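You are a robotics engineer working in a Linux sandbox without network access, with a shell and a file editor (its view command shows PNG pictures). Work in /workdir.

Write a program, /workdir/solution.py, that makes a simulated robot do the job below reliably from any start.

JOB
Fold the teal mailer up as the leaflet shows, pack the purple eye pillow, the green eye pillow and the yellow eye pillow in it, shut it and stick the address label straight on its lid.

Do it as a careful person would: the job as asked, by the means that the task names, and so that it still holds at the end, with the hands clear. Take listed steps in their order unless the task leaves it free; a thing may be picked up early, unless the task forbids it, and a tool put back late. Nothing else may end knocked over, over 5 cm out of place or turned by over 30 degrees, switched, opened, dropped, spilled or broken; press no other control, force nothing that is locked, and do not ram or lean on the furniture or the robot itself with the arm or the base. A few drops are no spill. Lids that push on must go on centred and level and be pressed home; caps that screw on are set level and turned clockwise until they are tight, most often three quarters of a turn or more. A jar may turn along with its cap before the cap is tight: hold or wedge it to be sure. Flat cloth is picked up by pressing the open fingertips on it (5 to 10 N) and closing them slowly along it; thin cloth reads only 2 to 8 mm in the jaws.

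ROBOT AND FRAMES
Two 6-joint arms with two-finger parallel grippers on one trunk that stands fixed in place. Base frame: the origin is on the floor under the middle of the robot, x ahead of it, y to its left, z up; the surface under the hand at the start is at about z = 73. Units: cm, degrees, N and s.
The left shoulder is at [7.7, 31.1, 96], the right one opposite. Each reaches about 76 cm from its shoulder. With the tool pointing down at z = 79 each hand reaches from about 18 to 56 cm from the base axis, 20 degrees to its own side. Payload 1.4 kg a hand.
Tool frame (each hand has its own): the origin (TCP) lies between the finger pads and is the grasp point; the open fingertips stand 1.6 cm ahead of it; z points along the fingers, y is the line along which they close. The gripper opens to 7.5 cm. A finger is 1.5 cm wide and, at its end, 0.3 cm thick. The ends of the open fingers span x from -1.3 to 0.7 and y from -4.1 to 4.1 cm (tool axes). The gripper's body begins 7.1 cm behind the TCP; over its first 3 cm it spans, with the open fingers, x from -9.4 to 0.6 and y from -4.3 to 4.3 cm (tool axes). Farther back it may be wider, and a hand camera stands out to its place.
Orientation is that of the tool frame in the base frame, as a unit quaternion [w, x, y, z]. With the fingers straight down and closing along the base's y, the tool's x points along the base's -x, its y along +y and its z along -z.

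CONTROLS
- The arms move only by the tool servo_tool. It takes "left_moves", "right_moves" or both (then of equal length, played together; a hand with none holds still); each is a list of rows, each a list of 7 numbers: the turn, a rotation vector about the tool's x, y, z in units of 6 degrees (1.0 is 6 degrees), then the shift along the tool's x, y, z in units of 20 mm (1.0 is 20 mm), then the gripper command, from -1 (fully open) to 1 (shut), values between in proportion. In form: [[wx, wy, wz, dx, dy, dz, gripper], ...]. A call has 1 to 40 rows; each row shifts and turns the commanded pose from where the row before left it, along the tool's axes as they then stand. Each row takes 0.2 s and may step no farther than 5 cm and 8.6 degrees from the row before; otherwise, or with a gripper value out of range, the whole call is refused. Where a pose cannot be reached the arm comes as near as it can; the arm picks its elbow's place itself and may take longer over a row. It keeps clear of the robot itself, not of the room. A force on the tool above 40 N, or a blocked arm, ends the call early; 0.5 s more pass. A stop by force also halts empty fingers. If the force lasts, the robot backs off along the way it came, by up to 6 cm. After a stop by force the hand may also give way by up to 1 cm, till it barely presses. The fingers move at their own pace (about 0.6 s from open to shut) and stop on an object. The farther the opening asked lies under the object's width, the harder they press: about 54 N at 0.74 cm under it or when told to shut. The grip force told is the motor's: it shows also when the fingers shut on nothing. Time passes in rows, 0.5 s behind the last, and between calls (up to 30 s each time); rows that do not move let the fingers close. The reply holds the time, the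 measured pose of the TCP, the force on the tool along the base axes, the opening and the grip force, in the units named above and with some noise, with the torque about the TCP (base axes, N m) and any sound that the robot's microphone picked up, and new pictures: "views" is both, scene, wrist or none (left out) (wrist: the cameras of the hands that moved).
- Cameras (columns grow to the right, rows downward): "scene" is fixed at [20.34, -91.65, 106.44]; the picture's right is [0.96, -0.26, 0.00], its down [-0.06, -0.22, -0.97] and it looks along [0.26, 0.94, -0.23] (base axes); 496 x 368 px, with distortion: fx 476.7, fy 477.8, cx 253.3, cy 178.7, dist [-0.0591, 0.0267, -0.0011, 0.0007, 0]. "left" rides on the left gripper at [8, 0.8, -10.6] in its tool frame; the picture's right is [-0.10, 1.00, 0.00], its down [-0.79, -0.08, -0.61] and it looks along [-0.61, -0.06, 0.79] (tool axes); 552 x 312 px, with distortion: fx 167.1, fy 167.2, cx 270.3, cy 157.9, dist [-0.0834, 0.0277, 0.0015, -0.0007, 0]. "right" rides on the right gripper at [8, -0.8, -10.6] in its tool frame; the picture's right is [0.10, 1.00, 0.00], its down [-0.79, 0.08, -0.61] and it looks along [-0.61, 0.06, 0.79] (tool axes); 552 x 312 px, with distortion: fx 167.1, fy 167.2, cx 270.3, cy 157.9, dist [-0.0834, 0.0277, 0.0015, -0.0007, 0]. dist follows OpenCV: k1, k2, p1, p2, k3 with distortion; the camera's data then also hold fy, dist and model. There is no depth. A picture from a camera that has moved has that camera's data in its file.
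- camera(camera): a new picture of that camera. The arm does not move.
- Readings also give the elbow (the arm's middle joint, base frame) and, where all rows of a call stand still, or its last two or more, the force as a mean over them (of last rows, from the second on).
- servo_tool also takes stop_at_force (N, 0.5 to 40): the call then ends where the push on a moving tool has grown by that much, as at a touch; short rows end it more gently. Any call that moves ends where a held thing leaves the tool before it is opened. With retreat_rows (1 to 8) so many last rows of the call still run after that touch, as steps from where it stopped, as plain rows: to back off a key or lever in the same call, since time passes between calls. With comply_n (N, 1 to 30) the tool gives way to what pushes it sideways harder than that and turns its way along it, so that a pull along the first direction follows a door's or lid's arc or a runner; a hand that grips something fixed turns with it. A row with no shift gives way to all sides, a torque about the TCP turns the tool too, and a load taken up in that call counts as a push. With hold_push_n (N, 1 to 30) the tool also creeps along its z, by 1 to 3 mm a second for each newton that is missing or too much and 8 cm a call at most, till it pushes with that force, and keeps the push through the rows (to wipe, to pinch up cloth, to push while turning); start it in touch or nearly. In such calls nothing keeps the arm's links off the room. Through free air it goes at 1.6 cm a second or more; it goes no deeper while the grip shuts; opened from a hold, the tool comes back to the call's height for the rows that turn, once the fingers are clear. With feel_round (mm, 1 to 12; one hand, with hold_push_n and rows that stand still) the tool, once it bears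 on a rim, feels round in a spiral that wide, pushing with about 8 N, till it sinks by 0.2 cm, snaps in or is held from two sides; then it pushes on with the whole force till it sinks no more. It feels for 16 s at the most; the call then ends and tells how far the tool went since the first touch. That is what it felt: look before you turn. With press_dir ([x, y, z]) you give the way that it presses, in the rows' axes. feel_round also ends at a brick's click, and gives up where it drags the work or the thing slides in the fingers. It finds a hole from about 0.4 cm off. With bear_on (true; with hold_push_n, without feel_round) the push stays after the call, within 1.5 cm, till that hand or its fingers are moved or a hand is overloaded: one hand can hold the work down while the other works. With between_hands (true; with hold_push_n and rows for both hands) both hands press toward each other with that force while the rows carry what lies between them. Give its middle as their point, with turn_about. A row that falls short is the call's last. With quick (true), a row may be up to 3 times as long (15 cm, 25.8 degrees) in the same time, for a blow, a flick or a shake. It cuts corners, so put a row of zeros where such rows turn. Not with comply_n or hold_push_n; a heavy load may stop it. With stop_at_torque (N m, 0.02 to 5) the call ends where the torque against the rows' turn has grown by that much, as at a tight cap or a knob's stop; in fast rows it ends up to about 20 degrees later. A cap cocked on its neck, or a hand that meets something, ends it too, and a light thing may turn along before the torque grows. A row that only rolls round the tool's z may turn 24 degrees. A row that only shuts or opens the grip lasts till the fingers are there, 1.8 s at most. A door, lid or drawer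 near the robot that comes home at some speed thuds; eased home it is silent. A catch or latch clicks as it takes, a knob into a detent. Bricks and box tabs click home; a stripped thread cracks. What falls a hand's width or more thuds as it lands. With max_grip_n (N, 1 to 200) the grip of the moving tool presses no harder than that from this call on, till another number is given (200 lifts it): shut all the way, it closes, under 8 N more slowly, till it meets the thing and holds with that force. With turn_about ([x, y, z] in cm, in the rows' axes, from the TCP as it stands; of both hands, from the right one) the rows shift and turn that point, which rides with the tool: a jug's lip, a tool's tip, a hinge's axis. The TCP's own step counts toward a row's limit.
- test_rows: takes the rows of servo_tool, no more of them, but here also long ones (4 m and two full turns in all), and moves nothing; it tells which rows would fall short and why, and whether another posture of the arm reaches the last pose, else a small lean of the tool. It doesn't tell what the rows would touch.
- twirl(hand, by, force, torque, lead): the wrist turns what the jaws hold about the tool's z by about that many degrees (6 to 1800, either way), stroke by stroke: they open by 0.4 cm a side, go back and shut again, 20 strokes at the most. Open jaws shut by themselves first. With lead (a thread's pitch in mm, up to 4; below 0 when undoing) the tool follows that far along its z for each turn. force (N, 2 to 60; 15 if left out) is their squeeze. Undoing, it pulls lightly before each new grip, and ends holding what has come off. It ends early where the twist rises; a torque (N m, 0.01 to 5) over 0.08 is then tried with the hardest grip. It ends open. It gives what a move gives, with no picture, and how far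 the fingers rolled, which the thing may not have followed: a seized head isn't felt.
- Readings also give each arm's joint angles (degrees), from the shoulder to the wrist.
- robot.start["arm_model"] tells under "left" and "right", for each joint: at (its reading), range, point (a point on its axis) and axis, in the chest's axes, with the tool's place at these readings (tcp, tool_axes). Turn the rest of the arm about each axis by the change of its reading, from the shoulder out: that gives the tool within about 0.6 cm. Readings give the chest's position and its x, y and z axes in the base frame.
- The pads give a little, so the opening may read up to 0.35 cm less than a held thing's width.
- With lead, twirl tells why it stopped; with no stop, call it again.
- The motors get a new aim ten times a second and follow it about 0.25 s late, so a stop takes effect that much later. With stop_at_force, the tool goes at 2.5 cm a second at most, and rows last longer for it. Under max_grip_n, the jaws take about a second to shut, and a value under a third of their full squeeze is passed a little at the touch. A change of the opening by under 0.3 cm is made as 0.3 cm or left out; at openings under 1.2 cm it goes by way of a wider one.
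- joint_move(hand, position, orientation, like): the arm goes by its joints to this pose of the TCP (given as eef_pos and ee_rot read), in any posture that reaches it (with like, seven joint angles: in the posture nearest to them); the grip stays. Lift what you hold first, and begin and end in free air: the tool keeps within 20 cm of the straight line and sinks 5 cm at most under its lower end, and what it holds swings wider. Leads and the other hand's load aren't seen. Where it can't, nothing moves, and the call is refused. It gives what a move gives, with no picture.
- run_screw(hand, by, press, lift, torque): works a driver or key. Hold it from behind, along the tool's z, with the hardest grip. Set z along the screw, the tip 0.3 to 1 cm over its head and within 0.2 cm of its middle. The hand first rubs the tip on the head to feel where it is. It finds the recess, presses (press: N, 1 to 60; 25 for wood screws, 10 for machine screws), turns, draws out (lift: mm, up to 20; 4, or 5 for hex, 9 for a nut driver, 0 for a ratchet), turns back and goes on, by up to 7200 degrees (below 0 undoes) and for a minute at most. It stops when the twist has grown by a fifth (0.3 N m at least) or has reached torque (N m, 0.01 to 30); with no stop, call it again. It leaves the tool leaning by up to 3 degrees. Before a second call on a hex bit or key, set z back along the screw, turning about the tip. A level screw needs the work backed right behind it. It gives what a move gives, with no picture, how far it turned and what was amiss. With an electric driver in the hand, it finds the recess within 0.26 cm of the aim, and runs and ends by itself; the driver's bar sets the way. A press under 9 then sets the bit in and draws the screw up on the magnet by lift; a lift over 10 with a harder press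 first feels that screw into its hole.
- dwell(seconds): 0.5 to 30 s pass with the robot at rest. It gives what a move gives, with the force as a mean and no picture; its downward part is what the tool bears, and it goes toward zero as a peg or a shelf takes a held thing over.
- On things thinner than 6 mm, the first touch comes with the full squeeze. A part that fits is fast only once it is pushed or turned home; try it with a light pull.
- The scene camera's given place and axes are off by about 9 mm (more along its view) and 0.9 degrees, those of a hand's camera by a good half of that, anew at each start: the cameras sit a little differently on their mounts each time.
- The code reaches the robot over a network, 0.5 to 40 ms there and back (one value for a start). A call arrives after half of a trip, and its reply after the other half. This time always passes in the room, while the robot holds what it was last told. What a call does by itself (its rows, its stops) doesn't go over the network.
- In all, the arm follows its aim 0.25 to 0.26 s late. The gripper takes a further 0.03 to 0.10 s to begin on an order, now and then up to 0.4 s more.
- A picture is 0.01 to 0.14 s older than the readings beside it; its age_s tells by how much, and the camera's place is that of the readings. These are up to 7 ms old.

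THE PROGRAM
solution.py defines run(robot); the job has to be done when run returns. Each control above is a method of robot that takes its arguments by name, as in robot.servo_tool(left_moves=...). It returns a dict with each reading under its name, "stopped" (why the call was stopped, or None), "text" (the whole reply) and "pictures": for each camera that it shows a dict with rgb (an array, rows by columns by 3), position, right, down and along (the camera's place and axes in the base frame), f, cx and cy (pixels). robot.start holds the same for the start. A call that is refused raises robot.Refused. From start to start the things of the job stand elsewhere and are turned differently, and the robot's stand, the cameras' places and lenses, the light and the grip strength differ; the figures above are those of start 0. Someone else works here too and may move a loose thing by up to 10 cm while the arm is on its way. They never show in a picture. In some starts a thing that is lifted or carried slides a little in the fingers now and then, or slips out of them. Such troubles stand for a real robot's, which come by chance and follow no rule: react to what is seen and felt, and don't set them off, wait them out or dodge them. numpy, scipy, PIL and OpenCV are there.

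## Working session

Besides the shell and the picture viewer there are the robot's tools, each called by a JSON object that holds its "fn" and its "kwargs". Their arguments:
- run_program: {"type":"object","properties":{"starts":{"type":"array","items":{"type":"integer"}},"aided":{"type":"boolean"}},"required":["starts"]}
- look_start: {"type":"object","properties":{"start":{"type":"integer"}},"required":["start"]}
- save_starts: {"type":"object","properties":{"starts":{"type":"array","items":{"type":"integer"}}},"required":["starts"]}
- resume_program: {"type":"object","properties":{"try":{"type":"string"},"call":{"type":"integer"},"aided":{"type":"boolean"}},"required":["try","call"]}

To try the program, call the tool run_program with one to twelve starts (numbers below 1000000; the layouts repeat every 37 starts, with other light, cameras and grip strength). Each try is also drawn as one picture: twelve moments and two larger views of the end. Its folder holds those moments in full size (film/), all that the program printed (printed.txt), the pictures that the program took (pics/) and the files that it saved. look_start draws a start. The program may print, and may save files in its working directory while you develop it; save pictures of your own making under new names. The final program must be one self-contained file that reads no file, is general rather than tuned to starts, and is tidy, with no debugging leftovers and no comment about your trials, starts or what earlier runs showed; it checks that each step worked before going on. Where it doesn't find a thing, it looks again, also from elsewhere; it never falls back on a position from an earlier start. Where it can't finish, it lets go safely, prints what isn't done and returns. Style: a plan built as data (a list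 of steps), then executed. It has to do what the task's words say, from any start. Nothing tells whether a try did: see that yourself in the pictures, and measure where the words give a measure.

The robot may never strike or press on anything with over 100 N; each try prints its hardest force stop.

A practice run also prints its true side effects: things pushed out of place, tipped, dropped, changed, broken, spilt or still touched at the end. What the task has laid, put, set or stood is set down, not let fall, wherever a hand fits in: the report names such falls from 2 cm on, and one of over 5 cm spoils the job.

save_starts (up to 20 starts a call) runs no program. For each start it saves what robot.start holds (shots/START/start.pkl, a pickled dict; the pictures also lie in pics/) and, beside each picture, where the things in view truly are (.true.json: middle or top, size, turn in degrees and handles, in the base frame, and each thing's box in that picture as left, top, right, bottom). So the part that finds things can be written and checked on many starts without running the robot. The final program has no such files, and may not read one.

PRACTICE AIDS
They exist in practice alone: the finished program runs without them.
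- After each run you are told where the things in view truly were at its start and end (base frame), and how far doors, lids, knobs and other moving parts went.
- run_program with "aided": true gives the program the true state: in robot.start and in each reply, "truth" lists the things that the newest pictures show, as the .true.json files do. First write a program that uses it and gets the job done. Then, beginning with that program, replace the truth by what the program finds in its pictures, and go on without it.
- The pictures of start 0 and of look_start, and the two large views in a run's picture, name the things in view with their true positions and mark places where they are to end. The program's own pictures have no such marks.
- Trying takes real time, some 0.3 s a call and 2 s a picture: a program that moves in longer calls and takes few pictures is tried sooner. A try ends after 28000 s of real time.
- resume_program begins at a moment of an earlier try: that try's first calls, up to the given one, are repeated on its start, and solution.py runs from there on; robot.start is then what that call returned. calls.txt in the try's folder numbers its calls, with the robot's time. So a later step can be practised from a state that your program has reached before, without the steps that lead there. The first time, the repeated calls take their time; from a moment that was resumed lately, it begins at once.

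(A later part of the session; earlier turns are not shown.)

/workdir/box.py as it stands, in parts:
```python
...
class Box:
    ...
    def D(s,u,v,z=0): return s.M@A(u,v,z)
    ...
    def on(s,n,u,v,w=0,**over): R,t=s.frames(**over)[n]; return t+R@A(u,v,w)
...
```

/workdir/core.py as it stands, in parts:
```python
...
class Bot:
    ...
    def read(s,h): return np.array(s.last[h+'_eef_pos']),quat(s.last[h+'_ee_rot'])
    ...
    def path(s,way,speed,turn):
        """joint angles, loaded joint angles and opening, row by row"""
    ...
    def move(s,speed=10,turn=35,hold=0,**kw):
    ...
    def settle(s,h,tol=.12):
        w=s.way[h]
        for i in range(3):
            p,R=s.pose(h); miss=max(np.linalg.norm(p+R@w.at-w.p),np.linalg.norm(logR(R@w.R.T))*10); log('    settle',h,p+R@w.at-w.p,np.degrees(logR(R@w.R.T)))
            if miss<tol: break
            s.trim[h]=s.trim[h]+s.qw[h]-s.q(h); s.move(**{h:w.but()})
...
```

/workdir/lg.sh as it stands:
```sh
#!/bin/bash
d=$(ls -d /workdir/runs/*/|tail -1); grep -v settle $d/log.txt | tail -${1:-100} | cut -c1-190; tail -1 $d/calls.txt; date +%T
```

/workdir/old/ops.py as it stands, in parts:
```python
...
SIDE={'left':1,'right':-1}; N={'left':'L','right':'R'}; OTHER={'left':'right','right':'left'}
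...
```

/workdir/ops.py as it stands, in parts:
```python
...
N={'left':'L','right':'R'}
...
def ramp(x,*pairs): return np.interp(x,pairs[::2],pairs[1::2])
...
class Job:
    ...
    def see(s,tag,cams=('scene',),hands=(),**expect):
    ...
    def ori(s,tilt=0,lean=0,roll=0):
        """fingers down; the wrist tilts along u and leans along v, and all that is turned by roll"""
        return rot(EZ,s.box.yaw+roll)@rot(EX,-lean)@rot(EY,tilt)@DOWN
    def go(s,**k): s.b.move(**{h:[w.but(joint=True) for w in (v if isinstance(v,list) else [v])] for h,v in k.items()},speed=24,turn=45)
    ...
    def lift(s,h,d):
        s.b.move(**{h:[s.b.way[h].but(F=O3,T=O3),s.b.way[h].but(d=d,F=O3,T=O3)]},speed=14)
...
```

```bash
cd /workdir; cat ops.py; cat dp.py mock.py flat.py ex.py
```

```text
import itertools
from flat import *
from lay import blocks
from box import *
N={'left':'L','right':'R'}
DOWN=np.diag([-1.,1,-1])
def ramp(x,*pairs): return np.interp(x,pairs[::2],pairs[1::2])
def crease(a,length,rest=0): return length/21*.5*np.clip(a-rest,0,.33*a+10.7)
def hover(w,up):
    """above w, with the fingers nearer to plumb"""
    z=w.R[:,2]; ax=cross(z,-EZ); return w.but(d=up*EZ,R=rv(ax*.4)@w.R,F=O3,T=O3,card=None)
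class Job:
    def __init__(s,robot):
        s.b=b=Bot(robot); s.mock=b.mock; s.tag=''; s.seen=''
        if s.mock: b.watch=s.watch
        if 'box' not in b.mem:
            cal30(b); m=b.truth['teal mailer']; b.mem['box']=Box(m['centre'],m['yaw']+90)
            b.mem['blocks']=blocks(robot.start['truth'])
        s.box=b.mem['box']; s.blocks=b.mem['blocks']
    def watch(s,h,Q,w):
        b=s.b; o=OTHER[h]
        if w.card: s.box.a.update(w.card); Q=Q[-1:]
        t=worst(gaps(b.arm[h],Q,w.o,b.arm[o].balls(b.qw[o],b.way[o].o),s.standing(),w.joint,s.blocks))
        if t and t!=s.seen: print(s.tag,h,w.p.round(),{k:round(v) for k,v in (w.card or {}).items()},t)
        s.seen=t
    def see(s,tag,cams=('scene',),hands=(),**expect):
        s.box.a.update(expect); s.tag=tag
        if s.mock: return
        s.b.state(tag,cams,hands); t=s.b.truth
        if 'teal mailer' in t:
            m=t['teal mailer']; s.box.c[:2]=m['centre'][:2]; s.box.yaw=m['yaw']+90
        for n,k in TRUE.items():
            if k in t: s.box.a[n]=t[k]['now']
        s.b.save()
    def ori(s,tilt=0,lean=0,roll=0):
        """fingers down; the wrist tilts along u and leans along v, and all that is turned by roll"""
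        return rot(EZ,s.box.yaw+roll)@rot(EX,-lean)@rot(EY,tilt)@DOWN
    def go(s,**k): s.b.move(**{h:[w.but(joint=True) for w in (v if isinstance(v,list) else [v])] for h,v in k.items()},speed=24,turn=45)
    def home(s,*hands): s.go(**{h:W(A(31,SIDE[h]*33,93),DOWN) for h in hands})
    def lift(s,h,d):
        s.b.move(**{h:[s.b.way[h].but(F=O3,T=O3),s.b.way[h].but(d=d,F=O3,T=O3)]},speed=14)
    def pin(s,h,u,v,R,o=0,F=20):
        w=W(s.box.P(u,v,.3),R,o,tip()); s.go(**{h:w.but(d=12*EZ)})
        s.b.move(**{h:[w.but(d=1.2*EZ),w.but(d=.6*EZ),w,w.but(F=-F*EZ)]},speed=15)
    def prise(s,h,Hf,outf,length,R0,turns=(45,),hold=3):
        """raise a flat panel: one finger on the crease, the other on the edge"""
        b=s.b; o=min(7.5,length+1.3); x=-.2+.7*np.clip(-R0[2,0]*8,-1,1); R0=s.box.M.T@R0
        for attempt in range(3):
            H=s.box.P(*Hf); out=s.box.D(*outf); axis=cross(out,EZ); R=rot(axis,-np.degrees(.3/o))@s.box.M@R0; k=np.sign(R[:,1]@out); B=lambda o:tip(-k*(o/2+.15),x)
            w=W(H-out*(o-length-.6+.15)+.1*EZ,R,o,B(o))
            if not attempt: s.go(**{h:w.but(d=12*EZ)})
            b.move(**{h:[w.but(d=2*EZ),w.but(d=1*EZ)]},speed=15); b.settle(h,.2)
            b.move(**{h:[w,w.but(F=-13*EZ,T=-axis*.3)]},speed=4,hold=1); p=H-out*.15+.1*EZ
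            for n,turn in enumerate(turns):
                b.move(**{h:W(p,R,0,B(length-.1),-13*EZ,-axis*.3*(n==0))},hold=8,max_grip_n=8)
                got=length-.2 if s.mock else b.last[h+'_opening']; p=b.point(h,B(got)); log('  pinch',got,length,p-H)
                if got<length-1.5: break
                if s.mock: b.r.o[h]=got
                b.move(**{h:W(p,rot(axis,14)@R,0,B(got),-14*EZ)},turn=20)
                if not s.mock and b.last[h+'_opening']<got-.8: log('  slipped'); break
                b.move(**{h:W(p,rot(axis,turn)@R,0,B(got),-14*EZ)},turn=20); b.wait(hold)
                if not s.mock and b.last[h+'_opening']<got-1.5: log('  slipped'); break
                p=p-out*.3; b.move(**{h:W(p,b.way[h].R,7.5,B(7.5),-4*EZ)},hold=1,max_grip_n=200)
                b.move(**{h:[W(p,R,7.5,B(7.5),-4*EZ)]+[W(p,R,7.5,B(7.5),-12*EZ)]*(n<len(turns)-1)})
            else: s.lift(h,6*EZ); s.see('prised'); return
            b.move(**{h:b.way[h].but(d=2*EZ,F=O3,T=O3)}); b.move(**{h:w.but(d=4*EZ)},max_grip_n=200); s.see('again')
        raise RuntimeError('no prise')
    def room(s,h,ws,other=None,card=True):
        b=s.b; arm=b.arm[h]; g={}; keep=dict(s.box.a); o=OTHER[h]
        ob=b.arm[o].balls(b.arm[o].solve(other.point(),other.R),other.o) if other else None
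        for w in ws:
            s.box.a.update(w.card or {})
            for k,v in gaps(arm,arm.solve(w.point(),w.R),w.o,ob,s.standing() if card else None,False,s.blocks).items(): g[k]=min(g.get(k,9),v)
        s.box.a.update(keep); return g
    def standing(s): return {n:c for n,c in s.box.cloud().items() if c[:,2].max()>74}
    def choose(s,h,make,*choices,**kw):
        best=None
        for c in itertools.product(*choices):
            g=s.room(h,make(*c),**kw); m=min(g.values())
            if best is None or m>best[0]+.1: best=m,c,g
            if m>.2: break
        log('  choose',s.tag,best[1],worst(best[2])); return best[1]
    def touch(s,h,w):
        """how far under the point w the table is felt"""
        b=s.b; b.move(**{h:[w.but(d=1.3*EZ),w.but(d=.3*EZ),w.but(F=-3*EZ)]},speed=10,hold=1); d=(b.point(h,w.at)-w.p)[2]; log('  touch',d); return d*EZ
    def handle(s,h):
        """take the raised inner wall by its faces"""
        b=s.b; k=SIDE[h]; out=s.box.D(0,k); s.tag='handle'
        def make(up,tilt,u):
            w=W(s.box.P(u,k*17.9,.15)+3*(out*cosd(up)+EZ*sind(up)),s.ori(tilt,k*(90-up)),3.6,tip()); return [w.but(d=4*out),w]
        a,w=make(*s.choose(h,make,(45,55),(-15,-25,0,-35,12,25),(0,-4.5,4.5),card=False)); s.go(**{h:a.but(d=9*EZ)})
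        b.move(**{h:[a,w]}); b.move(**{h:w.but(o=0)},hold=3,max_grip_n=200); s.see('handle',hands=[h])
    def shift(s,h,x,y):
        b=s.b; w=b.way[h]; r=rot(EZ,-s.box.yaw); t=A(x,y,73)
        b.move(**{h:w.but(p=t+r@(w.p-s.box.c),R=r@w.R)},speed=5,turn=12); s.box.c[:]=t; s.box.yaw=0; s.see('moved',hands=[h])
    def let_go(s,h):
        b=s.b; k=SIDE[h]; out=s.box.D(0,k); w=b.way[h].but(o=3.6,F=O3)
        b.move(**{h:w},hold=1); b.move(**{h:[w.but(d=4*out),w.but(d=4*out+9*EZ)]})
    def lid_at(s,a,rest=0,o=None,out=0,du=None):
        D=s.box.D; e=D(cosd(a),0,sind(a)); n=lambda a:D(sind(a),0,-cosd(a)); r=ramp(a,8,12,25,9,100,9,135,9.8); o=(.7 if a<60 else 2.5) if o is None else o
        z=D(ramp(a,10,-.2,40,-.25,70,-.3,90,-.3,115,-.12,145,-.1) if du is None else du,1,ramp(a,10,.4,25,.3,60,.25,90,.3,115,.35,145,.42))
        return W(s.box.P(6.65,ramp(a,8,10.5,25,8.6,70,8.6,100,8.9),.15)+r*e+.3*n(a)+out*unit(z),frame(-z,y=n(a-ramp(a,90,0,115,15))),o,tip(o/2+.15),-n(a)*crease(a,21,rest)/r,card={'back':a})
    def side_pin(s,h,u,tilt=-12):
        k=SIDE[h]; w=W(s.box.P(u,k*9.2,.3),s.ori(tilt,k*50),0,tip()); s.go(**{h:w.but(d=12*EZ)})
        s.b.move(**{h:[w.but(d=1.2*EZ),w.but(d=.6*EZ),w,w.but(F=-20*EZ)]},speed=15)
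    def fold_back(s):
        b=s.b; P=s.box.P; s.tag='back'; s.side_pin('right',-3.5)
        w=s.lid_at(3,o=3).but(p=P(19,16.7,.4),F=O3,card=None); s.go(left=w.but(d=10*EZ))
        b.move(left=[w,w.but(p=P(19,11,.4))],speed=6)
        b.move(left=s.lid_at(8),hold=3)
        b.move(left=[s.lid_at(a) for a in(16,25,35,45,55)],speed=6)
        b.move(left=[s.lid_at(a) for a in range(66,147,10)],speed=8); s.see('over',('scene',),HANDS)
        b.move(left=[s.lid_at(x,rest=70) for x in (115,100,85,70)],speed=8); s.off_lid(68); s.lift('right',12*EZ); s.see('back',back=69)
    def round_lid(s,a):
        """open fingers on either side of the lid, and clear of its wing"""
        w=s.lid_at(a,180,0,du=0); w=w.but(o=6,at=tip(1.1),card=None); return [w.but(d=s.box.D(0,8,2.4)),w]
    def off_lid(s,a): far,w=s.round_lid(a); s.b.move(left=w,hold=1); s.b.move(left=far)
    def on_lid(s,a): far,w=s.round_lid(a); s.go(left=far); s.b.move(left=w)
    def carry(s,x,y):
        b=s.b; s.tag='carry'; s.on_lid(80); w=s.lid_at(81,180,0,du=0); b.move(left=w.but(o=2.5,at=tip(.9))); b.move(left=w,hold=2,max_grip_n=200); s.lift('right',12*EZ); s.see('held',hands=['left']); s.shift('left',x,y); s.off_lid(80); s.see('set')
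    def wall_at(s,a,rest=0,F=0,out=0):
        """shut fingers behind the lid, later behind the back wall itself"""
        D=s.box.D; r=ramp(a,80,10,90,9.5,102,8,115,5.3); n=D(sind(a),0,-cosd(a))
        return W(s.box.P(6.65,ramp(a,80,9,102,8)+out,.15)+r*D(cosd(a),0,sind(a))+.45*n,s.ori(ramp(a,80,62,115,40,140,20),ramp(a,60,12,75,5,115,-15,140,-10),ramp(a,80,75,140,62)),0,tip(),-n*(F+crease(a,21,rest)/r),card={'back':a})
    def behind(s,a):
        w=s.wall_at(a,180).but(card=None); far=s.wall_at(a,180,out=8).but(card=None); return [far,w]
    def press_back(s):
        b=s.b; s.tag='press'; s.pin('right',-5.2,-14.8,s.ori(5,-35),F=22); way=s.behind(59); s.go(left=way[0])
        b.move(left=way[1:]+[s.wall_at(a,72) for a in range(70,141,10)],speed=8); s.see('140',('scene','left'),HANDS)
        for a,F in((148,5),(152,11),(156,16)): b.move(left=s.wall_at(a,0,F),speed=4); s.see(str(a),('scene','left'),hands=['left'])
        b.move(left=[s.wall_at(a,90) for a in range(145,75,-13)]+s.behind(72)[::-1],speed=9); s.see('pressed',back=80)
    def tap(s):
        b=s.b; s.tag='tap'; s.on_lid(73); b.move(left=[s.lid_at(a,75,6,du=0) for a in(88,100,85)]); s.off_lid(79); s.see('tapped',back=80)
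    def tab_at(s,a,o=0,out=0,toe=30):
        Ra=s.box.M@rot(EY,a); e=-Ra[:,0]; d=Ra@A(0,cosd(toe),sind(toe)); psi=ramp(a,0,0,20,12,45,25,70,33)
        return W(s.box.P(-6.65,10.5+out,.15)+3.6*e+2.2*d,frame(-(d*cosd(psi)+e*sind(psi)),y=Ra@A(0,sind(toe),-cosd(toe))),o,tip(),Ra[:,2]*crease(a,21)/3.4*(o==0),card={'front':a})
    def front(s):
        b=s.b; P=s.box.P; s.tag='front'
        s.prise('left',(-9.5,10.5),(0,1),6.02,s.ori(0),(40,),2); s.box.a['fearL']=13
        s.go(left=s.tab_at(0,2.2,5).but(d=7*EZ)); s.pin('right',0.5,-6,s.ori(-22,-25),F=24)
        b.move(left=[s.tab_at(0,2.2,5),s.tab_at(0,2.2)]); b.move(left=s.tab_at(0),hold=4,max_grip_n=15); s.see('tab',hands=HANDS)
        b.move(left=[s.tab_at(a) for a in range(10,71,10)],speed=5); b.wait(3); s.see('raised',hands=HANDS)
        b.move(left=[s.tab_at(35).but(F=O3)]); b.move(left=[s.tab_at(35,3),s.tab_at(35,3,5).but(d=1.5*EZ)],max_grip_n=200); s.see('let go')
        b.move(left=hover(b.way['left'],9),speed=14); s.box.a.update(front=33)
    def clamp(s,h,v):
        """stand on the base behind the front wall and shut: the wall comes upright between the fingers"""
        b=s.b; k=SIDE[h]; s.tag='clamp'
        def at(o,F=14,u=-6.1): return W(s.box.P(u,k*v,.3),s.ori(-20,-k*2*(o<1),-k*90),o,tip(k*o/2),-F*EZ)
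        w=at(7.5,0,-5.9); s.go(**{h:w.but(d=12*EZ)}); b.move(**{h:[w.but(d=4.5*EZ),w.but(d=1*EZ),w,w.but(F=-14*EZ)]},speed=14)
        b.move(**{h:[at(o) for o in np.linspace(6.8,1.9,8)]+[at(0,20,-6.65)]},hold=4,max_grip_n=200); s.accept(h); s.see('clamped',hands=[h],front=86)
    def ear_at(s,h,j,e,rest=0,r=4.3,z=3.3):
        k=SIDE[h]; n=('bear' if j>0 else 'fear')+N[h]; R,t=s.box.frames(**{n:e})[n]
        ori=s.ori(ramp(e,-20,8,10,0,60,-25,100,-30),k*ramp(e,0,50,100,32,165,22),k*ramp(e,20,0,60,15)) if j>0 else s.ori(ramp(e,100,0,150,10),k*ramp(e,100,20,150,30),k*30)
        return W(t+R@A(j*(6.65+z),k*(10.5+r),ramp(e,-26,-1.7,0,-1.15,60,-.7)),ori,0,tip(),R[:,2]*crease(e,6,rest)/r,card={n:e})
    def ear(s,h,j):
        b=s.b; s.tag='ear'; n=('bear' if j>0 else 'fear')+N[h]; k=SIDE[h]; top=165 if j>0 else 152
        w=s.ear_at(h,j,-26).but(card=None,F=O3); far=w.but(d=s.box.D(0,k*4.5,1.5) if j>0 else 5*EZ); s.go(**{h:hover(far,7 if j>0 else 3)})
        b.move(**{h:[far,w]+[s.ear_at(h,j,e) for e in np.linspace(-10,top,13)]},speed=7); s.see('ear over',hands=[h])
        b.move(**{h:[s.ear_at(h,j,e,90) for e in(135,115,95)]+[s.ear_at(h,j,70,90).but(card=None)]}); s.lift(h,s.box.D(-1,k*3,8)); s.see('ear',**{n:88})
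    def accept(s,h): b=s.b; w=b.way[h]; d=b.point(h,w.at)-w.p; b.move(**{h:w.but(d=d*A(1,1,0))})
    def pitched(s,w,a):
        c=s.box.P(6.65,0); r=rot(s.box.D(0,1),a); return w.but(p=c+r@(w.p-c),R=r@w.R,F=-1.5*EZ)
    def roll_at(s,h,a,B,d,lean,o=None,u=-2):
        """the inner finger on the inner wall, d from its crease; with no opening given, the outer finger bears the outer wall"""
        k=SIDE[h]; e=lambda a:A(cosd(a),sind(a)); t=ramp(B,0,0,40,9,100,16,150,25,180,70); g=a+B; n=e(g+90)
        arm=6.53*e(a)+.68*e(a+t)+d*e(g); p=A(10.8,.15)+arm-.33*n; F=n*crease(a,13)/max(arm@e(g),8)
        if g>165: F=A(-1,min(n[1]*(crease(B-t,13)/d+.7),-.5))
        if o is None: o=max((.15-(p-A(10.8,.15))@e(a-90))/(e(-lean)@e(a-90))-.15,.9)
        return W(s.box.P(u,k*p[0],p[1]),s.ori(-20,k*lean),o,tip(-k*(o/2+.15)),s.box.D(0,k*F[0],F[1]),card={'outer'+N[h]:a,'top'+N[h]:t,'inner'+N[h]:B-t})
    def roll(s,h):
        b=s.b; P=s.box.P; k=SIDE[h]; s.tag='roll'; at=lambda *a:s.roll_at(h,*a); C=('scene',)
        w=W(P(-3,k*26,.6),s.ori(-20,k*50),0,tip()); s.go(**{h:hover(w,9)}); g=OTHER[h]; held=b.way[g]
        b.move(**{g:[held.but(F=-1.5*EZ),s.pitched(held,14)]},turn=15); b.move(**{h:[w,w.but(p=P(-3,k*23,.7))]}); s.see('under',hands=HANDS)
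        b.move(**{g:[held.but(F=-1.5*EZ),held],h:[at(10,8,4.8,50,0),at(14,10,4.8,50,0)]},turn=15)
        b.move(**{h:[at(25,16,4.8,50,0),at(40,22,4.8,50,0),at(54,30,4.8,50,4),at(68,42,4.8,50,7.5)]},speed=8); s.see('up',C,hands=[h])
        b.move(**{h:[at(74,66,4.8,46,7.5),at(76,84,4.8,40,7.3)]},speed=5); s.see('160',C,hands=[h])
        b.move(**{h:[at(78,102,4.8,32)]},speed=5); s.see('level',C,hands=[h])
        b.move(**{h:[at(80,125,4.6,20)]},speed=5); s.see('205',C,hands=[h])
        b.move(**{h:[at(84,150,4.2,8)]},speed=5); s.see('234',C,hands=[h])
        b.move(**{h:[at(88,170,4,0)]},speed=3); s.see('258',C,hands=[h])
        w=W(P(-2,k*10.46,2.7),s.ori(-20),0,tip()); b.move(**{h:w},hold=3,max_grip_n=25); s.see('shut',C,hands=[h])
        b.move(**{h:w.but(o=4)},hold=1,max_grip_n=200); s.lift(h,9*EZ); s.see('rolled',C+(h,))
"""offline: best (tilt,lean,roll) schedule for a list of contact points"""
from ops import *
class Fake(Job):
    def __init__(s,x,y,yaw=0,**a):
        st=pickle.load(open('/workdir/shots/30/start.pkl','rb')); s.arm={h:Arm(st,h) for h in HANDS}; s.box=Box((x,y),yaw); s.box.a.update(a); s.blocks={}
def field(s,h,R,p,o,at,card,other=None,blocks={},skip=.9):
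    s.box.a.update(card); arm=s.arm[h]; q=arm.inverse(p-R@at,R); C,r,n=arm.balls(q,o); g={}
    pp,RR,_,_=arm.chain(q); g['reach']=np.where(np.linalg.norm(pp+RR@at-p,axis=-1)>.1,-5,9); m=arm.margin(q)
    for i in range(6): g['q%d'%(i+1)]=(m[:,i]-4)/3
    g['table']=np.where(n>0,C[...,2]-r-74.2,np.where(r>.4,C[...,2]-r-72.9,9)).min(1)
    g['shelf']=np.where(n<5,np.hypot(np.maximum(C[...,0]-16.5,0),np.maximum(C[...,2]-83.4,0))-r-1,9).min(1)
    g['shoulder']=np.where(n<4,np.linalg.norm(np.maximum(np.abs(np.abs(C)-A(8,30,90))-A(7,5,9),0),axis=-1)-r-2,9).min(1)
    if other is not None:
        a2=s.arm[OTHER[h]]; C2,r2,_=a2.balls(a2.inverse(other.point(),other.R),other.o); d=np.full(C.shape[:2],99.)
        for rr in np.unique(r2.round(1)): d=np.minimum(d,cKDTree(C2[r2.round(1)==rr]).query(C)[0]-rr)
        g['arm']=(d-r-2.2).min(1)
    far=np.linalg.norm(C-p,axis=-1); cl=s.box.cloud(.5); K=[k for k in cl if cl[k][:,2].max()>74]
    if K:
        d=cKDTree(np.vstack([cl[k] for k in K])).query(C)[0]-r-.15
        g['card']=np.where(n>0,d-.5,9).min(1); g['fing']=np.where((n==0)&(far>2.2),d*2+skip*.5,9).min(1)
    for k,b in blocks.items(): g[k]=(b.distance(C)-r-b.room).min(1)
    return g
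def best(s,h,steps,tilts=range(-60,61,10),leans=range(-70,71,10),rolls=range(-120,121,15),cap=1.2,ok=None,**kw):
    G=np.array(list(itertools.product(tilts,leans,rolls)),float); R=rot(EZ,s.box.yaw+G[:,2])@rot(EX,-G[:,1])@rot(EY,G[:,0])@DOWN
    Q=Rot.from_matrix(R).as_quat(); D=np.degrees(2*np.arccos(np.clip(np.abs(Q@Q.T),0,1))).astype(np.float32); D=(D/30)**2*.3
    cost=0; back=[]; gs=[]
    for p,o,at,card in steps:
        g=field(s,h,R,p,o,at,card,**kw); m=np.min(list(g.values()),0); c=(cap-np.minimum(m,cap))**2+.25*(1+R[:,2,2])+.1*(G[:,2]/120)**2
        if ok: c=c+100*~ok(R,card)
        gs.append(g)
        if back: T=D+cost[None,:]; back.append(T.argmin(1)); cost=T.min(1)+c
        else: back.append(None); cost=c
    i=cost.argmin(); out=[]
    for b,g,st in list(zip(back,gs,steps))[::-1]:
        out.append(f"{ {k:round(v) for k,v in st[3].items()} } {G[i].astype(int)} {worst({k:v[i] for k,v in g.items()},cap)}")
        if b is not None: i=b[i]
    print('\n'.join(out[::-1]))
"""Kinematic dry run of solution.py: reach and clearance only."""
import sys,json,pickle,runpy,os
sys.path.insert(0,'/workdir')
from core import *
class Mock:
    class Refused(Exception): pass
    def __init__(s,n,last=None):
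        s.start=pickle.load(open(f'/workdir/shots/{n}/start.pkl','rb')); s.arm={h:Arm(s.start,h) for h in HANDS}
        if last: s.start.update(last)
        s.start['truth']=sum([json.load(open(f'/workdir/shots/{n}/pics/000_{c}.true.json'))['things'] for c in('scene','left','right')],[])
        s.c={h:(np.array(s.start[h+'_eef_pos']),quat(s.start[h+'_ee_rot'])) for h in HANDS}; s.o={h:s.start[h+'_opening'] for h in HANDS}; s.t=0; s.n=0
    def reply(s):
        r=dict(stopped=None,text='',clock=round(s.t,1),truth=s.start['truth'],pictures=s.start['pictures'])
        for h,(p,R) in s.c.items():
            x=Rot.from_matrix(R).as_quat(); r.update({h+'_eef_pos':list(p),h+'_ee_rot':[x[3],*x[:3]],h+'_ft_force':[0,0,0],h+'_opening':s.o[h],h+'_grip_force':0})
        return r
    def camera(s,camera): return s.reply()
    def dwell(s,seconds): s.t+=seconds; return s.reply()
    def servo_tool(s,left_moves=None,right_moves=None,**k):
        s.n+=1
        for h,m in(('left',left_moves),('right',right_moves)):
            for w in np.array(m or []):
                p,R=s.c[h]; assert np.linalg.norm(w[3:6])*2<=5 and np.linalg.norm(w[:3])*6<=8.6
                s.c[h]=(p+R@w[3:6]*2,R@rv(np.radians(w[:3]*6)));s.o[h]=(1-w[6])*3.75
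        s.t+=.5+.2*len(left_moves or right_moves); return s.reply()
if __name__=='__main__':
    os.makedirs('/tmp/mock',exist_ok=True); os.chdir('/tmp/mock'); last=None
    if len(sys.argv)>2: 
        d=glob.glob('/workdir/runs/'+sys.argv[2]+'*')[0]; t=[float(l.split()[1]) for l in open(d+'/calls.txt') if l.split()[0]==sys.argv[3]][0]
        last=min(pickle.load(open(d+'/state2.pkl','rb')),key=lambda e:abs(e['last']['clock']-t))['last']
    m=Mock(int(sys.argv[1]),last)
    try: runpy.run_path('/workdir/solution.py')['run'](m)
    except RuntimeError as e: print(e); os.system('tail -2 log.txt')
    print('dry run:',m.n,'calls',round(m.t),'s')
from core import *
from fit import fitpose,samples
from tips import mount,findtips,tri
H=[(-13.12,1.0),(-13.12,10.4),None,(-12.92,10.7),(-12.78,14.1),(-11.3,16.5),(-7.3,16.5),None,(-6.43,18.1),(-6.18,24.27),(-4.9,24.27),None,(-2.2,24.27),(2.2,24.27),None,(4.9,24.27),(6.18,24.27),(6.43,18.1),None,(7.3,16.53),(11.3,16.53),(12.78,14.1),(12.86,12.2),None,(14.3,11.88),(16.5,13.82),(18.7,15.04),(23.3,15.04),(25.13,9.9),None,(26.2,9.3),(30.3,9.1),(31.28,8.67),(31.88,7.6),(31.88,0)]
P2,N2=samples(H)
def cal30(b):
    """dev only: the calibration of start 30"""
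    X={'right':[-0.71,-0.36,1.01,-0.6,-1.63,2.61,-0.18,0,0,-0.82,0.11,0.08,0.14,0.01,-0.48,0.06,-0.67,-0.08,-0.35,0.27,-0.69,-0.88,-0.62,0.03],'left':[0.51,0.15,0.27,1.97,-1.32,-3.03,-0.11,0.05,-0.04,-0.33,-0.15,-0.02,1.31,-0.13,-0.51,0.22,-0.75,-0.06,-0.48,0.05,-0.49,-0.67,-0.21,0.1]}
    d=pickle.load(open('/workdir/shots/30/start.pkl','rb'))
    for h in HANDS:
        a=b.arm[h]; a.x=np.array(X[h]); a.x[:6]+=a.x[18:]*(A(30,40,95,40,90,0)-np.array(pickle.load(open("/workdir/shots/0/start.pkl","rb"))["arm_model"][h]["at"])[[0,1,3,4,5,6]])/57
        mp,mR=mount(d['pictures'][h],np.array(d[h+'_eef_pos']),quat(d[h+'_ee_rot']))
        t={'right':A(-.08,.14,2.5),'left':A(.55,.03,1.13)}[h]; b.mount[h]=(A(.6,0,1.55)-(t-mp)*7.95/7.74,mR); b.sync(h)
def locate(b,h,c,M,use=True):
    if type(b.r).__name__=='Mock': return
    pic=b.look(h); p,R=b.pose(h); mp,mR=b.mount[h]
    Rc,pc,n,res=fitpose(pic,M.T@R@mR,M.T@(p+R@mp-c),P2,N2,(10,6,4,3))
    R2=M@Rc@mR.T; p2=c+M@pc-R2@mp; log('  locate',h,n,res,p2-p,np.degrees(logR(R2@R.T)))
    if use and n>40: a=b.arm[h]; a.dp=a.dp+p2-p; a.dR=R2@R.T@a.dR; b.rebase(h)
from core import *
from box import *
ST=pickle.load(open('/workdir/shots/30/start.pkl','rb')); ARM={h:Arm(ST,h) for h in HANDS}
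POSES=[(34,0),(34,-8),(34,8),(31,0),(37,0)]
def score(h,ws,box=None,other=None,fingers=False,skip=()):
    g={}
    for w in ws:
        cloud=None
        if box is not None:
            if w.card: box.a.update(w.card)
            cloud={n:c for n,c in box.cloud().items() if c[:,2].max()>74 and n not in skip}
        a=ARM[h]; ob=None if other is None else ARM[OTHER[h]].balls(ARM[OTHER[h]].solve(other.point(),other.R),other.o or 0)
        for k,v in gaps(a,a.solve(w.point(),w.R),w.o or 0,ob,cloud,fingers).items(): g[k]=min(g.get(k,9),v)
    return g
def show(tag,gs): print(tag,' | '.join(worst(g) or 'ok' for g in gs))
```

View /workdir/start0/pics/000_scene.png

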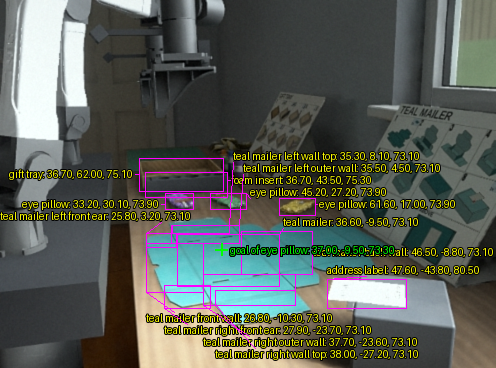

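```bash
cd /workdir; cat runs/053_start30/calls.txt | awk '$2>215 && $2<243' | cut -c1-60; cat >> ops.py <<'E'
    def both_ears(s,h,a):
        """pinch the tips of both ears and draw them down to the base: that holds both walls upright"""
        b=s.b; k=SIDE[h]; s.tag='ears'
        def at(a,o=0,F=0,dv=0): return W(s.box.on('bear'+N[h],7.85,k*15.6,back=a,**{'bear'+N[h]:90})+s.box.D(0,k*dv),s.ori(ramp(a,70,-52,91,-40)),o,tip(),-F*EZ,card={'back':a})
        w=at(a,5,dv=.5); s.go(**{h:w.but(d=s.box.D(-2,0,9))}); b.move(**{h:[w.but(d=s.box.D(-1,0,4)),w]}); b.settle(h,.2); s.see('round',('scene',h),[h])
        b.move(**{h:at(a)},hold=5,max_grip_n=8); s.see('pinched',hands=[h])
        b.move(**{h:[at(x,F=7) for x in np.linspace(a+2,91,4)]},speed=3,hold=1); s.see('drawn',hands=[h])
        b.move(**{h:at(91,F=18).but(d=-.4*EZ)},speed=3,hold=1); s.see('down',hands=[h])
        b.move(**{h:b.way[h].but()},hold=3,max_grip_n=200); s.see('tight',('scene',h),[h],back=91)
E
cat > solution.py <<'E'
import sys; sys.path.insert(0,'/workdir')
from ops import *
def run(robot):
    s=Job(robot); b=s.b; s.see('start',hands=HANDS)
    s.both_ears('left',s.box.a['back'])
    b.move(right=b.way['right'].but(o=3,F=O3),hold=2); s.lift('right',10*EZ); s.see('free',('scene','right'),HANDS)
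E
grep -n "tapped" -A3 runs/053_start30/log.txt
```

```text
126 215.8 s servo_tool
127 216.5 s servo_tool
128 216.5 s camera
129 218.8 s servo_tool
130 226.0 s servo_tool
131 226.0 s camera
132 227.5 s servo_tool
133 229.0 s servo_tool
134 229.0 s camera
135 232.6 s servo_tool
136 234.5 s servo_tool
137 236.2 s servo_tool
138 237.3 s servo_tool
139 239.2 s servo_tool
140 239.2 s camera
7:[tapped] t=239.2 n=4 [39.8, 0.1, 73.2] -90.0 0 fw=86 lbe=77 llwg=12 rbe=-9 riw=28
8-[under] t=247.6 n=5 [40.2, 0.0, 74.8] -91.0 14 bw=75 fw=86 lfe=88 rbe=-8 riw=28
9-     left err [-0.14  0.04  0.03] [-0.1  0.4 -0.4] push [ 0.8 -1.2 -0.9] o 0.0 43.6 q [-16.  38. 136.  -8.  39.   2.]
10-     right err [0.34 0.18 0.04] [ 0.1 -0.7  0.4] push [-0.3 -0.2 -1.8] o 0.21 55.8 q [ 33.  34. 107.  36.  69. -57.]
```

```bash
cd /workdir; python3 mock.py 30 053_start30 139
```

```text
dry run: 9 calls 17 s
```

{"fn": "resume_program", "kwargs": {"try": "053_start30", "call": 139, "aided": true}}

```text
start 30: the program ran to its end; ended at 257 s after 18 calls; force stops 0; side effects: order box is still touched; order box left front ear is still touched; order box left side is still touched; picture: runs/054_start30/film.png
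truly, at the start (base frame, cm): teal mailer middle [36.7, -0.6, 73.1], turned -88.0 degrees; eye pillow middle [27.8, 32.5, 73.9], turned 168.0 degrees; teal mailer inside top [37.1, -0.6, 73.3], turned -88.0 degrees; eye pillow middle [40.8, 34.3, 73.9], turned -74.0 degrees; eye pillow middle [60.6, 27.5, 73.9], turned 162.0 degrees; address label middle [46.6, -32.0, 80.5], turned -115.0 degrees; foam insert middle [36.7, 53.5, 75.3], turned -89.0 degrees; teal mailer front wall middle [26.8, -1.0, 73.1], turned to 0.0 degrees (shut 90.0, open 0.0); teal mailer right front ear middle [27.5, -14.5, 73.1], turned to -0.0 degrees (shut 90.0, open 0.0); gift tray middle [36.7, 72.0, 75.1], turned -90.0 degrees; teal mailer right outer wall middle [37.3, -14.7, 73.1], turned to 0.0 degrees (shut 90.0, open 0.0); teal mailer left front ear middle [26.3, 12.4, 73.1], turned to -0.0 degrees (shut 90.0, open 0.0); teal mailer right wall top middle [37.4, -18.3, 73.1], turned to 0.0 degrees (shut 90.0, open 0.0); teal mailer left outer wall middle [36.1, 13.5, 73.1], turned to 0.0 degrees (shut 90.0, open 0.0); teal mailer back wall middle [46.6, -0.2, 73.1], turned to -0.0 degrees (shut 90.0, open 0.0); teal mailer right inner wall middle [37.6, -21.8, 73.1], turned to 0.0 degrees (shut 90.0, open 0.0)
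truly, at the end (base frame, cm): teal mailer middle [39.8, 0.1, 73.2], turned -91.0 degrees; eye pillow middle [27.8, 32.5, 73.9], turned 168.0 degrees; teal mailer inside top [40.2, 0.1, 73.3], turned -91.0 degrees; eye pillow middle [40.8, 34.3, 73.9], turned -74.0 degrees; eye pillow middle [61.1, 22.6, 73.9], turned 163.0 degrees; address label middle [46.6, -32.0, 80.5], turned -115.0 degrees; teal mailer left front ear middle [36.1, 10.6, 76.4], turned to 89.9 degrees (shut 90.0, open 0.0); teal mailer left outer wall middle [39.9, 14.2, 73.1], turned to 0.2 degrees (shut 90.0, open 0.0); teal mailer left back ear middle [44.9, 11.2, 77.1], turned to 77.4 degrees (shut 90.0, open 0.0); teal mailer left wall top middle [40.0, 17.7, 73.2], turned to 0.0 degrees (shut 90.0, open 0.0); teal mailer right front ear middle [32.9, -13.4, 76.3], turned to 0.7 degrees (shut 90.0, open 0.0); teal mailer left inner wall middle [40.0, 21.3, 73.2], turned to -0.1 degrees (shut 90.0, open 0.0); teal mailer front wall middle [33.0, 0.1, 76.4], turned to 86.9 degrees (shut 90.0, open 0.0); teal mailer back wall middle [47.6, 0.0, 76.2], turned to 69.2 degrees (shut 90.0, open 0.0); teal mailer right outer wall middle [39.7, -14.0, 73.2], turned to 0.6 degrees (shut 90.0, open 0.0); teal mailer left lid wing middle [50.6, 12.1, 85.7], turned to 14.8 degrees (shut 90.0, open 0.0)
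truly, parts that move: teal mailer front wall turns from 90 (shut) to 0 (open) degrees: 0 at the start, 0 to 87.9 on the way, 86.9 at the end; teal mailer right front ear turns from 90 (shut) to 0 (open) degrees: -0 at the start, -0 to 0.8 on the way, 0.7 at the end; teal mailer right outer wall turns from 90 (shut) to 0 (open) degrees: 0 at the start, 0 to 0.6 on the way, 0.6 at the end; teal mailer left front ear turns from 90 (shut) to 0 (open) degrees: -0 at the start, -0 to 89.9 on the way, 89.9 at the end; teal mailer right wall top turns from 90 (shut) to 0 (open) degrees: 0 at the start, 0 to 0.5 on the way, 0.5 at the end; teal mailer left outer wall turns from 90 (shut) to 0 (open) degrees: 0 at the start, 0 to 0.2 on the way, 0.2 at the end; teal mailer back wall turns from 90 (shut) to 0 (open) degrees: -0 at the start, -0 to 85.8 on the way, 69.2 at the end; teal mailer right inner wall turns from 90 (shut) to 0 (open) degrees: 0 at the start, 0 to 28.3 on the way, 28.2 at the end
```

```bash
cd /workdir; ./lg.sh 40; ls runs/054_start30/pics; cat crop.py
```

```text
resumed True
[start] t=239.2 n=1 [39.8, 0.1, 73.2] -90.0 0 fw=86 lbe=77 llwg=12 rbe=-9 riw=28
     left err [0.02 0.1  0.05] [-0.3 -0.1  0.1] push [ 0.2  0.1 -0.5] o 5.96 0.1 q [ -5.  50.  83.  64.  17. -96.]
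     right err [-0.22 -0.05 -0.1 ] [-0.8  0.1  0.9] push [ -0.3  -0.1 -18.8] o 0.21 55.9 q [ 39.  30. 125.  10.  78. -53.]
[round] t=246.0 n=3 [39.8, 0.0, 73.2] -90.0 0 bw=69 fw=86 lbe=77 lfe=88 riw=28
     left err [ 0.   -0.02  0.15] [-0.   0.1 -0.1] push [ 3.4 -0.8 -4. ] o 4.97 0.0 q [ 38.  28. 139. -29. 117.  32.]
[pinched] t=248.2 n=4 [39.8, 0.0, 73.2] -90.0 0 bw=69 fw=86 lbe=80 lfe=88
     left err [-0.03  0.19  0.06] [0.3 0.1 0.4] push [ 1.8 -0.8 -2.4] o 1.96 0.0 q [ 39.  28. 138. -28. 118.  33.]
[drawn] t=250.4 n=5 [39.8, 0.1, 73.1] -90.0 0 fw=87 lbe=77 lfe=90 riw=28
     left err [-1.28  0.09 -0.67] [ 0.3  2.3 -0.9] push [  3.9  -0.1 -10.3] o 0.25 8.1 q [ 38.  29. 134. -18. 112.  34.]
[down] t=251.7 n=6 [39.8, 0.1, 73.1] -90.0 0 fw=87 lbe=77 lfe=90 riw=28
     left err [-1.68  0.01 -0.67] [ 0.   3.8 -1.4] push [  5.4  -0.2 -24. ] o 0.25 8.9 q [ 37.  30. 134. -17. 111.  34.]
[tight] t=253.1 n=8 [39.8, 0.1, 73.1] -90.0 0 fw=87 lbe=77 lfe=90 riw=28
     left err [-1.72  0.04 -0.7 ] [ 0.   3.9 -1.4] push [  5.4  -0.2 -24. ] o 0.21 55.8 q [ 37.  30. 134. -17. 111.  34.]
[free] t=256.5 n=10 [39.8, 0.1, 73.2] -91.0 0 bw=69 fw=87 lbe=77 lfe=90 llwg=15
     left err [-1.7   0.03 -0.69] [ 0.   3.9 -1.4] push [  5.4  -0.2 -23.9] o 0.21 56.3 q [ 37.  30. 134. -17. 111.  34.]
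     right err [-0.21  0.36  0.07] [0.4 0.5 0.3] push [ 0.1 -0.8  1.5] o 2.99 0.1 q [ 38.  15. 117.  32.  77. -52.]
157 256.5 s camera
23:08:56
176_scene.json
176_scene.png
179_scene.json
179_scene.png
180_left.json
180_left.png
182_scene.json
182_scene.png
184_scene.json
184_scene.png
186_scene.json
186_scene.png
188_scene.json
188_scene.png
189_left.json
189_left.png
192_scene.json
192_scene.png
193_right.json
193_right.png
import cv2,numpy as np,sys,glob
d=sorted(glob.glob('/workdir/runs/'+(sys.argv[1] if sys.argv[1]!='.' else '')+'*'))[-1]; fs=sorted(glob.glob(d+'/pics/*.png')); k=float(sys.argv[2]); cols=int(sys.argv[3]); T=[]
for n in sys.argv[4:]:
    f=fs[int(n)]; im=cv2.imread(f)
    if 'scene' in f: im=im[80:340,90:420]
    else: im=cv2.resize(im[:,78:474],(330,260),interpolation=cv2.INTER_AREA)
    im=cv2.resize(im,None,fx=k,fy=k,interpolation=cv2.INTER_CUBIC); cv2.putText(im,n,(5,18),0,.6,(0,255,255),2); T.append(im)
T+=[T[0]*0]*(-len(T)%cols); cv2.imwrite('/workdir/v/a.png',np.vstack([np.hstack(T[i:i+cols]) for i in range(0,len(T),cols)]))
```

```bash
cd /workdir; python3 crop.py . 1.5 2 1 2 6 7
```

```text
(no output)
```

View /workdir/v/a.png

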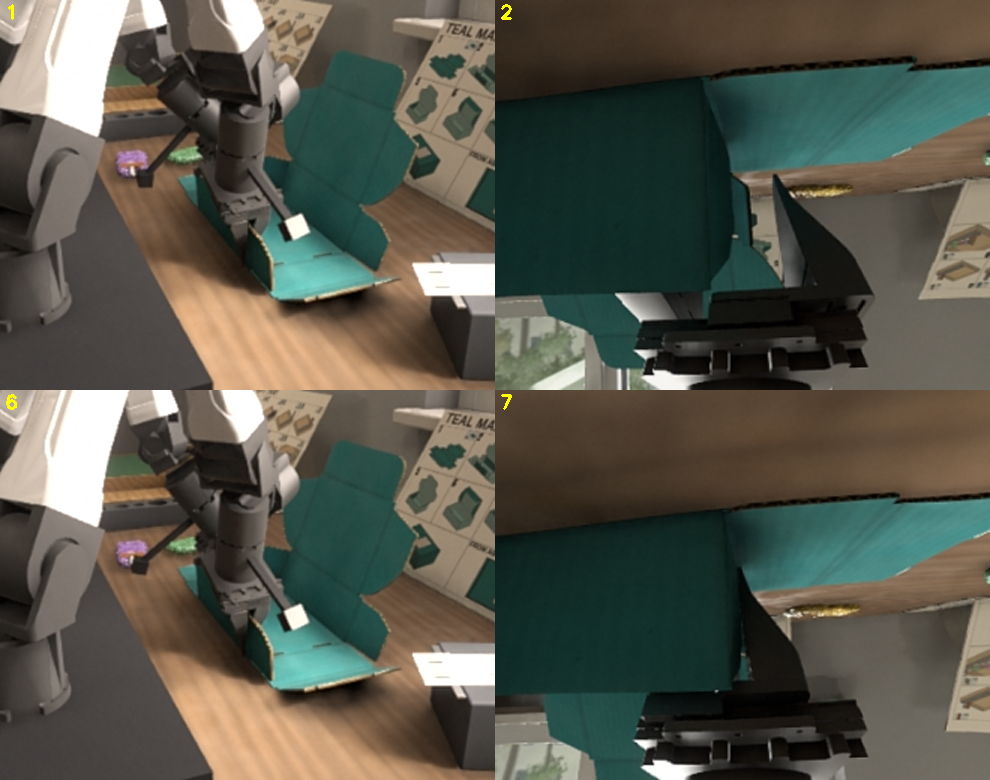

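```bash
cd /workdir; python3 - <<'E'
s=open('ops.py').read()
s=s.replace("b.move(**{h:at(a)},hold=5,max_grip_n=8); s.see('pinched',hands=[h])","b.move(**{h:at(a,1.3)},hold=2); b.move(**{h:at(a)},hold=6,max_grip_n=8); s.see('pinched',hands=[h])")
s=s.replace("b.move(**{h:[at(x,F=7) for x in np.linspace(a+2,91,4)]},speed=3,hold=1); s.see('drawn',hands=[h])","for x in np.linspace(a,91,4)[1:]: b.move(**{h:at(x,F=4)},speed=3,hold=1); s.see('drawn',hands=[h])")
open('ops.py','w').write(s)
E
sed -i "s/s.box.a\['back'\])/69)/" solution.py; python3 mock.py 30 053_start30 139
```

```text
dry run: 12 calls 20 s
```

{"fn": "resume_program", "kwargs": {"try": "053_start30", "call": 139, "aided": true}}

```text
start 30: the program ran to its end; ended at 259 s after 23 calls; force stops 0; side effects: order box is still touched; order box left front ear is still touched; order box left back ear is still touched; order box left side is still touched; picture: runs/055_start30/film.png
truly, at the start (base frame, cm): teal mailer middle [36.7, -0.6, 73.1], turned -88.0 degrees; eye pillow middle [27.8, 32.5, 73.9], turned 168.0 degrees; teal mailer inside top [37.1, -0.6, 73.3], turned -88.0 degrees; eye pillow middle [40.8, 34.3, 73.9], turned -74.0 degrees; eye pillow middle [60.6, 27.5, 73.9], turned 162.0 degrees; address label middle [46.6, -32.0, 80.5], turned -115.0 degrees; foam insert middle [36.7, 53.5, 75.3], turned -89.0 degrees; teal mailer front wall middle [26.8, -1.0, 73.1], turned to 0.0 degrees (shut 90.0, open 0.0); teal mailer right front ear middle [27.5, -14.5, 73.1], turned to -0.0 degrees (shut 90.0, open 0.0); gift tray middle [36.7, 72.0, 75.1], turned -90.0 degrees; teal mailer right outer wall middle [37.3, -14.7, 73.1], turned to 0.0 degrees (shut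 90.0, open 0.0); teal mailer left front ear middle [26.3, 12.4, 73.1], turned to -0.0 degrees (shut 90.0, open 0.0); teal mailer right wall top middle [37.4, -18.3, 73.1], turned to 0.0 degrees (shut 90.0, open 0.0); teal mailer left outer wall middle [36.1, 13.5, 73.1], turned to 0.0 degrees (shut 90.0, open 0.0); teal mailer back wall middle [46.6, -0.2, 73.1], turned to -0.0 degrees (shut 90.0, open 0.0); teal mailer right inner wall middle [37.6, -21.8, 73.1], turned to 0.0 degrees (shut 90.0, open 0.0)
truly, at the end (base frame, cm): teal mailer middle [39.9, 0.0, 73.2], turned -91.0 degrees; eye pillow middle [27.8, 32.5, 73.9], turned 168.0 degrees; teal mailer inside top [40.3, 0.0, 73.3], turned -91.0 degrees; eye pillow middle [40.8, 34.3, 73.9], turned -74.0 degrees; eye pillow middle [61.1, 22.6, 73.9], turned 163.0 degrees; address label middle [46.6, -32.0, 80.5], turned -115.0 degrees; teal mailer left front ear middle [36.2, 10.7, 76.5], turned to 87.2 degrees (shut 90.0, open 0.0); teal mailer left outer wall middle [40.1, 14.1, 73.1], turned to 0.1 degrees (shut 90.0, open 0.0); teal mailer left back ear middle [43.6, 10.6, 76.2], turned to 87.3 degrees (shut 90.0, open 0.0); teal mailer left wall top middle [40.1, 17.7, 73.2], turned to 0.0 degrees (shut 90.0, open 0.0); teal mailer right front ear middle [32.9, -13.4, 76.3], turned to 0.7 degrees (shut 90.0, open 0.0); teal mailer left inner wall middle [40.2, 21.2, 73.2], turned to -0.1 degrees (shut 90.0, open 0.0); teal mailer front wall middle [33.0, 0.1, 76.4], turned to 86.5 degrees (shut 90.0, open 0.0); teal mailer left lid wing middle [45.7, 12.0, 86.3], turned to 15.8 degrees (shut 90.0, open 0.0); teal mailer back wall middle [46.5, -0.1, 76.4], turned to 91.1 degrees (shut 90.0, open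 0.0); teal mailer right lid wing middle [46.3, -12.2, 86.3], turned to -6.8 degrees (shut 90.0, open 0.0)
truly, parts that move: teal mailer front wall turns from 90 (shut) to 0 (open) degrees: 0 at the start, 0 to 86.5 on the way, 86.5 at the end; teal mailer right front ear turns from 90 (shut) to 0 (open) degrees: -0 at the start, -0 to 0.7 on the way, 0.7 at the end; teal mailer right outer wall turns from 90 (shut) to 0 (open) degrees: 0 at the start, 0 to 0.6 on the way, 0.6 at the end; teal mailer left front ear turns from 90 (shut) to 0 (open) degrees: -0 at the start, -0 to 88.9 on the way, 87.2 at the end; teal mailer right wall top turns from 90 (shut) to 0 (open) degrees: 0 at the start, 0 to 0.5 on the way, 0.5 at the end; teal mailer left outer wall turns from 90 (shut) to 0 (open) degrees: 0 at the start, 0 to 0.1 on the way, 0.1 at the end; teal mailer back wall turns from 90 (shut) to 0 (open) degrees: -0 at the start, -0 to 91.1 on the way, 91.1 at the end; teal mailer right inner wall turns from 90 (shut) to 0 (open) degrees: 0 at the start, 0 to 28.2 on the way, 28.2 at the end
```

```bash
cd /workdir; ./lg.sh 40
```

```text
resumed True
[start] t=239.2 n=1 [39.8, 0.1, 73.2] -90.0 0 fw=86 lbe=77 lfe=88 llwg=12 rbe=-9 riw=28
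     left err [0.02 0.1  0.05] [-0.3 -0.1  0.1] push [ 0.2  0.1 -0.5] o 5.96 0.1 q [ -5.  50.  83.  64.  17. -96.]
     right err [-0.22 -0.05 -0.1 ] [-0.8  0.1  0.9] push [ -0.3  -0.1 -18.8] o 0.21 55.9 q [ 39.  30. 125.  10.  78. -53.]
[round] t=245.9 n=3 [39.9, 0.0, 73.2] -91.0 0 bw=69 fw=86 lbe=77 lfe=88 llwg=16 riw=28
     left err [-0.04  0.03  0.09] [-0.1  0.1  0.1] push [ 3.7 -0.8 -3.6] o 4.97 0.0 q [ 39.  28. 142. -37. 120.  30.]
[pinched] t=249.5 n=4 [39.9, 0.0, 73.2] -91.0 0 bw=69 fw=86 lbe=88 lfe=88
     left err [-0.19 -0.09 -0.05] [ 0.1  0.4 -0.5] push [ 2.5 -0.7 -2.5] o 0.28 9.0 q [ 40.  28. 141. -37. 119.  29.]
[drawn] t=250.7 n=5 [39.9, 0.0, 73.1] -91.0 0 bw=75 fw=86 lbe=89 lfe=88
     left err [-0.28  0.04 -0.2 ] [ 0.2  0.5 -0.6] push [ 2.1 -0.3 -5.7] o 0.28 9.1 q [ 39.  28. 139. -32. 117.  30.]
[drawn] t=251.8 n=6 [39.9, 0.0, 73.1] -91.0 0 bw=80 fw=86 lbe=89 lfe=89
     left err [-0.35  0.06 -0.11] [ 0.2  0.7 -0.4] push [ 3.3 -0.6 -7.8] o 0.28 9.6 q [ 38.  28. 137. -25. 115.  31.]
[drawn] t=252.9 n=7 [39.9, 0.0, 73.1] -91.0 0 bw=82 fw=86 lbe=89 lfe=89
     left err [-0.29  0.01  0.29] [ 0.4  0.2 -0.6] push [  5.2  -1.2 -11.2] o 0.28 9.8 q [ 37.  29. 134. -19. 113.  32.]
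[down] t=254.5 n=8 [39.9, 0.0, 73.1] -91.0 0 fw=86 lbe=87 lfe=87 llwg=16
     left err [-1.21  0.22 -0.68] [ 0.6  3.  -0.9] push [  3.3  -0.2 -21.1] o 0.3 10.6 q [ 37.  31. 134. -18. 111.  32.]
[tight] t=255.8 n=10 [39.9, 0.0, 73.1] -91.0 0 fw=86 lbe=87 lfe=87 llwg=16
     left err [-1.2   0.33 -0.7 ] [ 0.5  3.1 -0.8] push [  3.2  -0.4 -21.1] o 0.23 55.9 q [ 37.  30. 134. -18. 111.  32.]
[free] t=259.3 n=12 [39.9, 0.0, 73.2] -91.0 0 bw=91 fw=86 lbe=87 lfe=87 llwg=16 rlwg=-7
     left err [-1.2   0.33 -0.69] [ 0.5  3.1 -0.8] push [  3.2  -0.4 -21.2] o 0.23 56.3 q [ 37.  30. 134. -18. 111.  32.]
     right err [-0.27  0.38  0.  ] [0.6 0.5 0. ] push [ 0.1 -1.   1.9] o 3.01 0.1 q [ 38.  15. 118.  32.  77. -52.]
162 259.3 s camera
23:12:27
```

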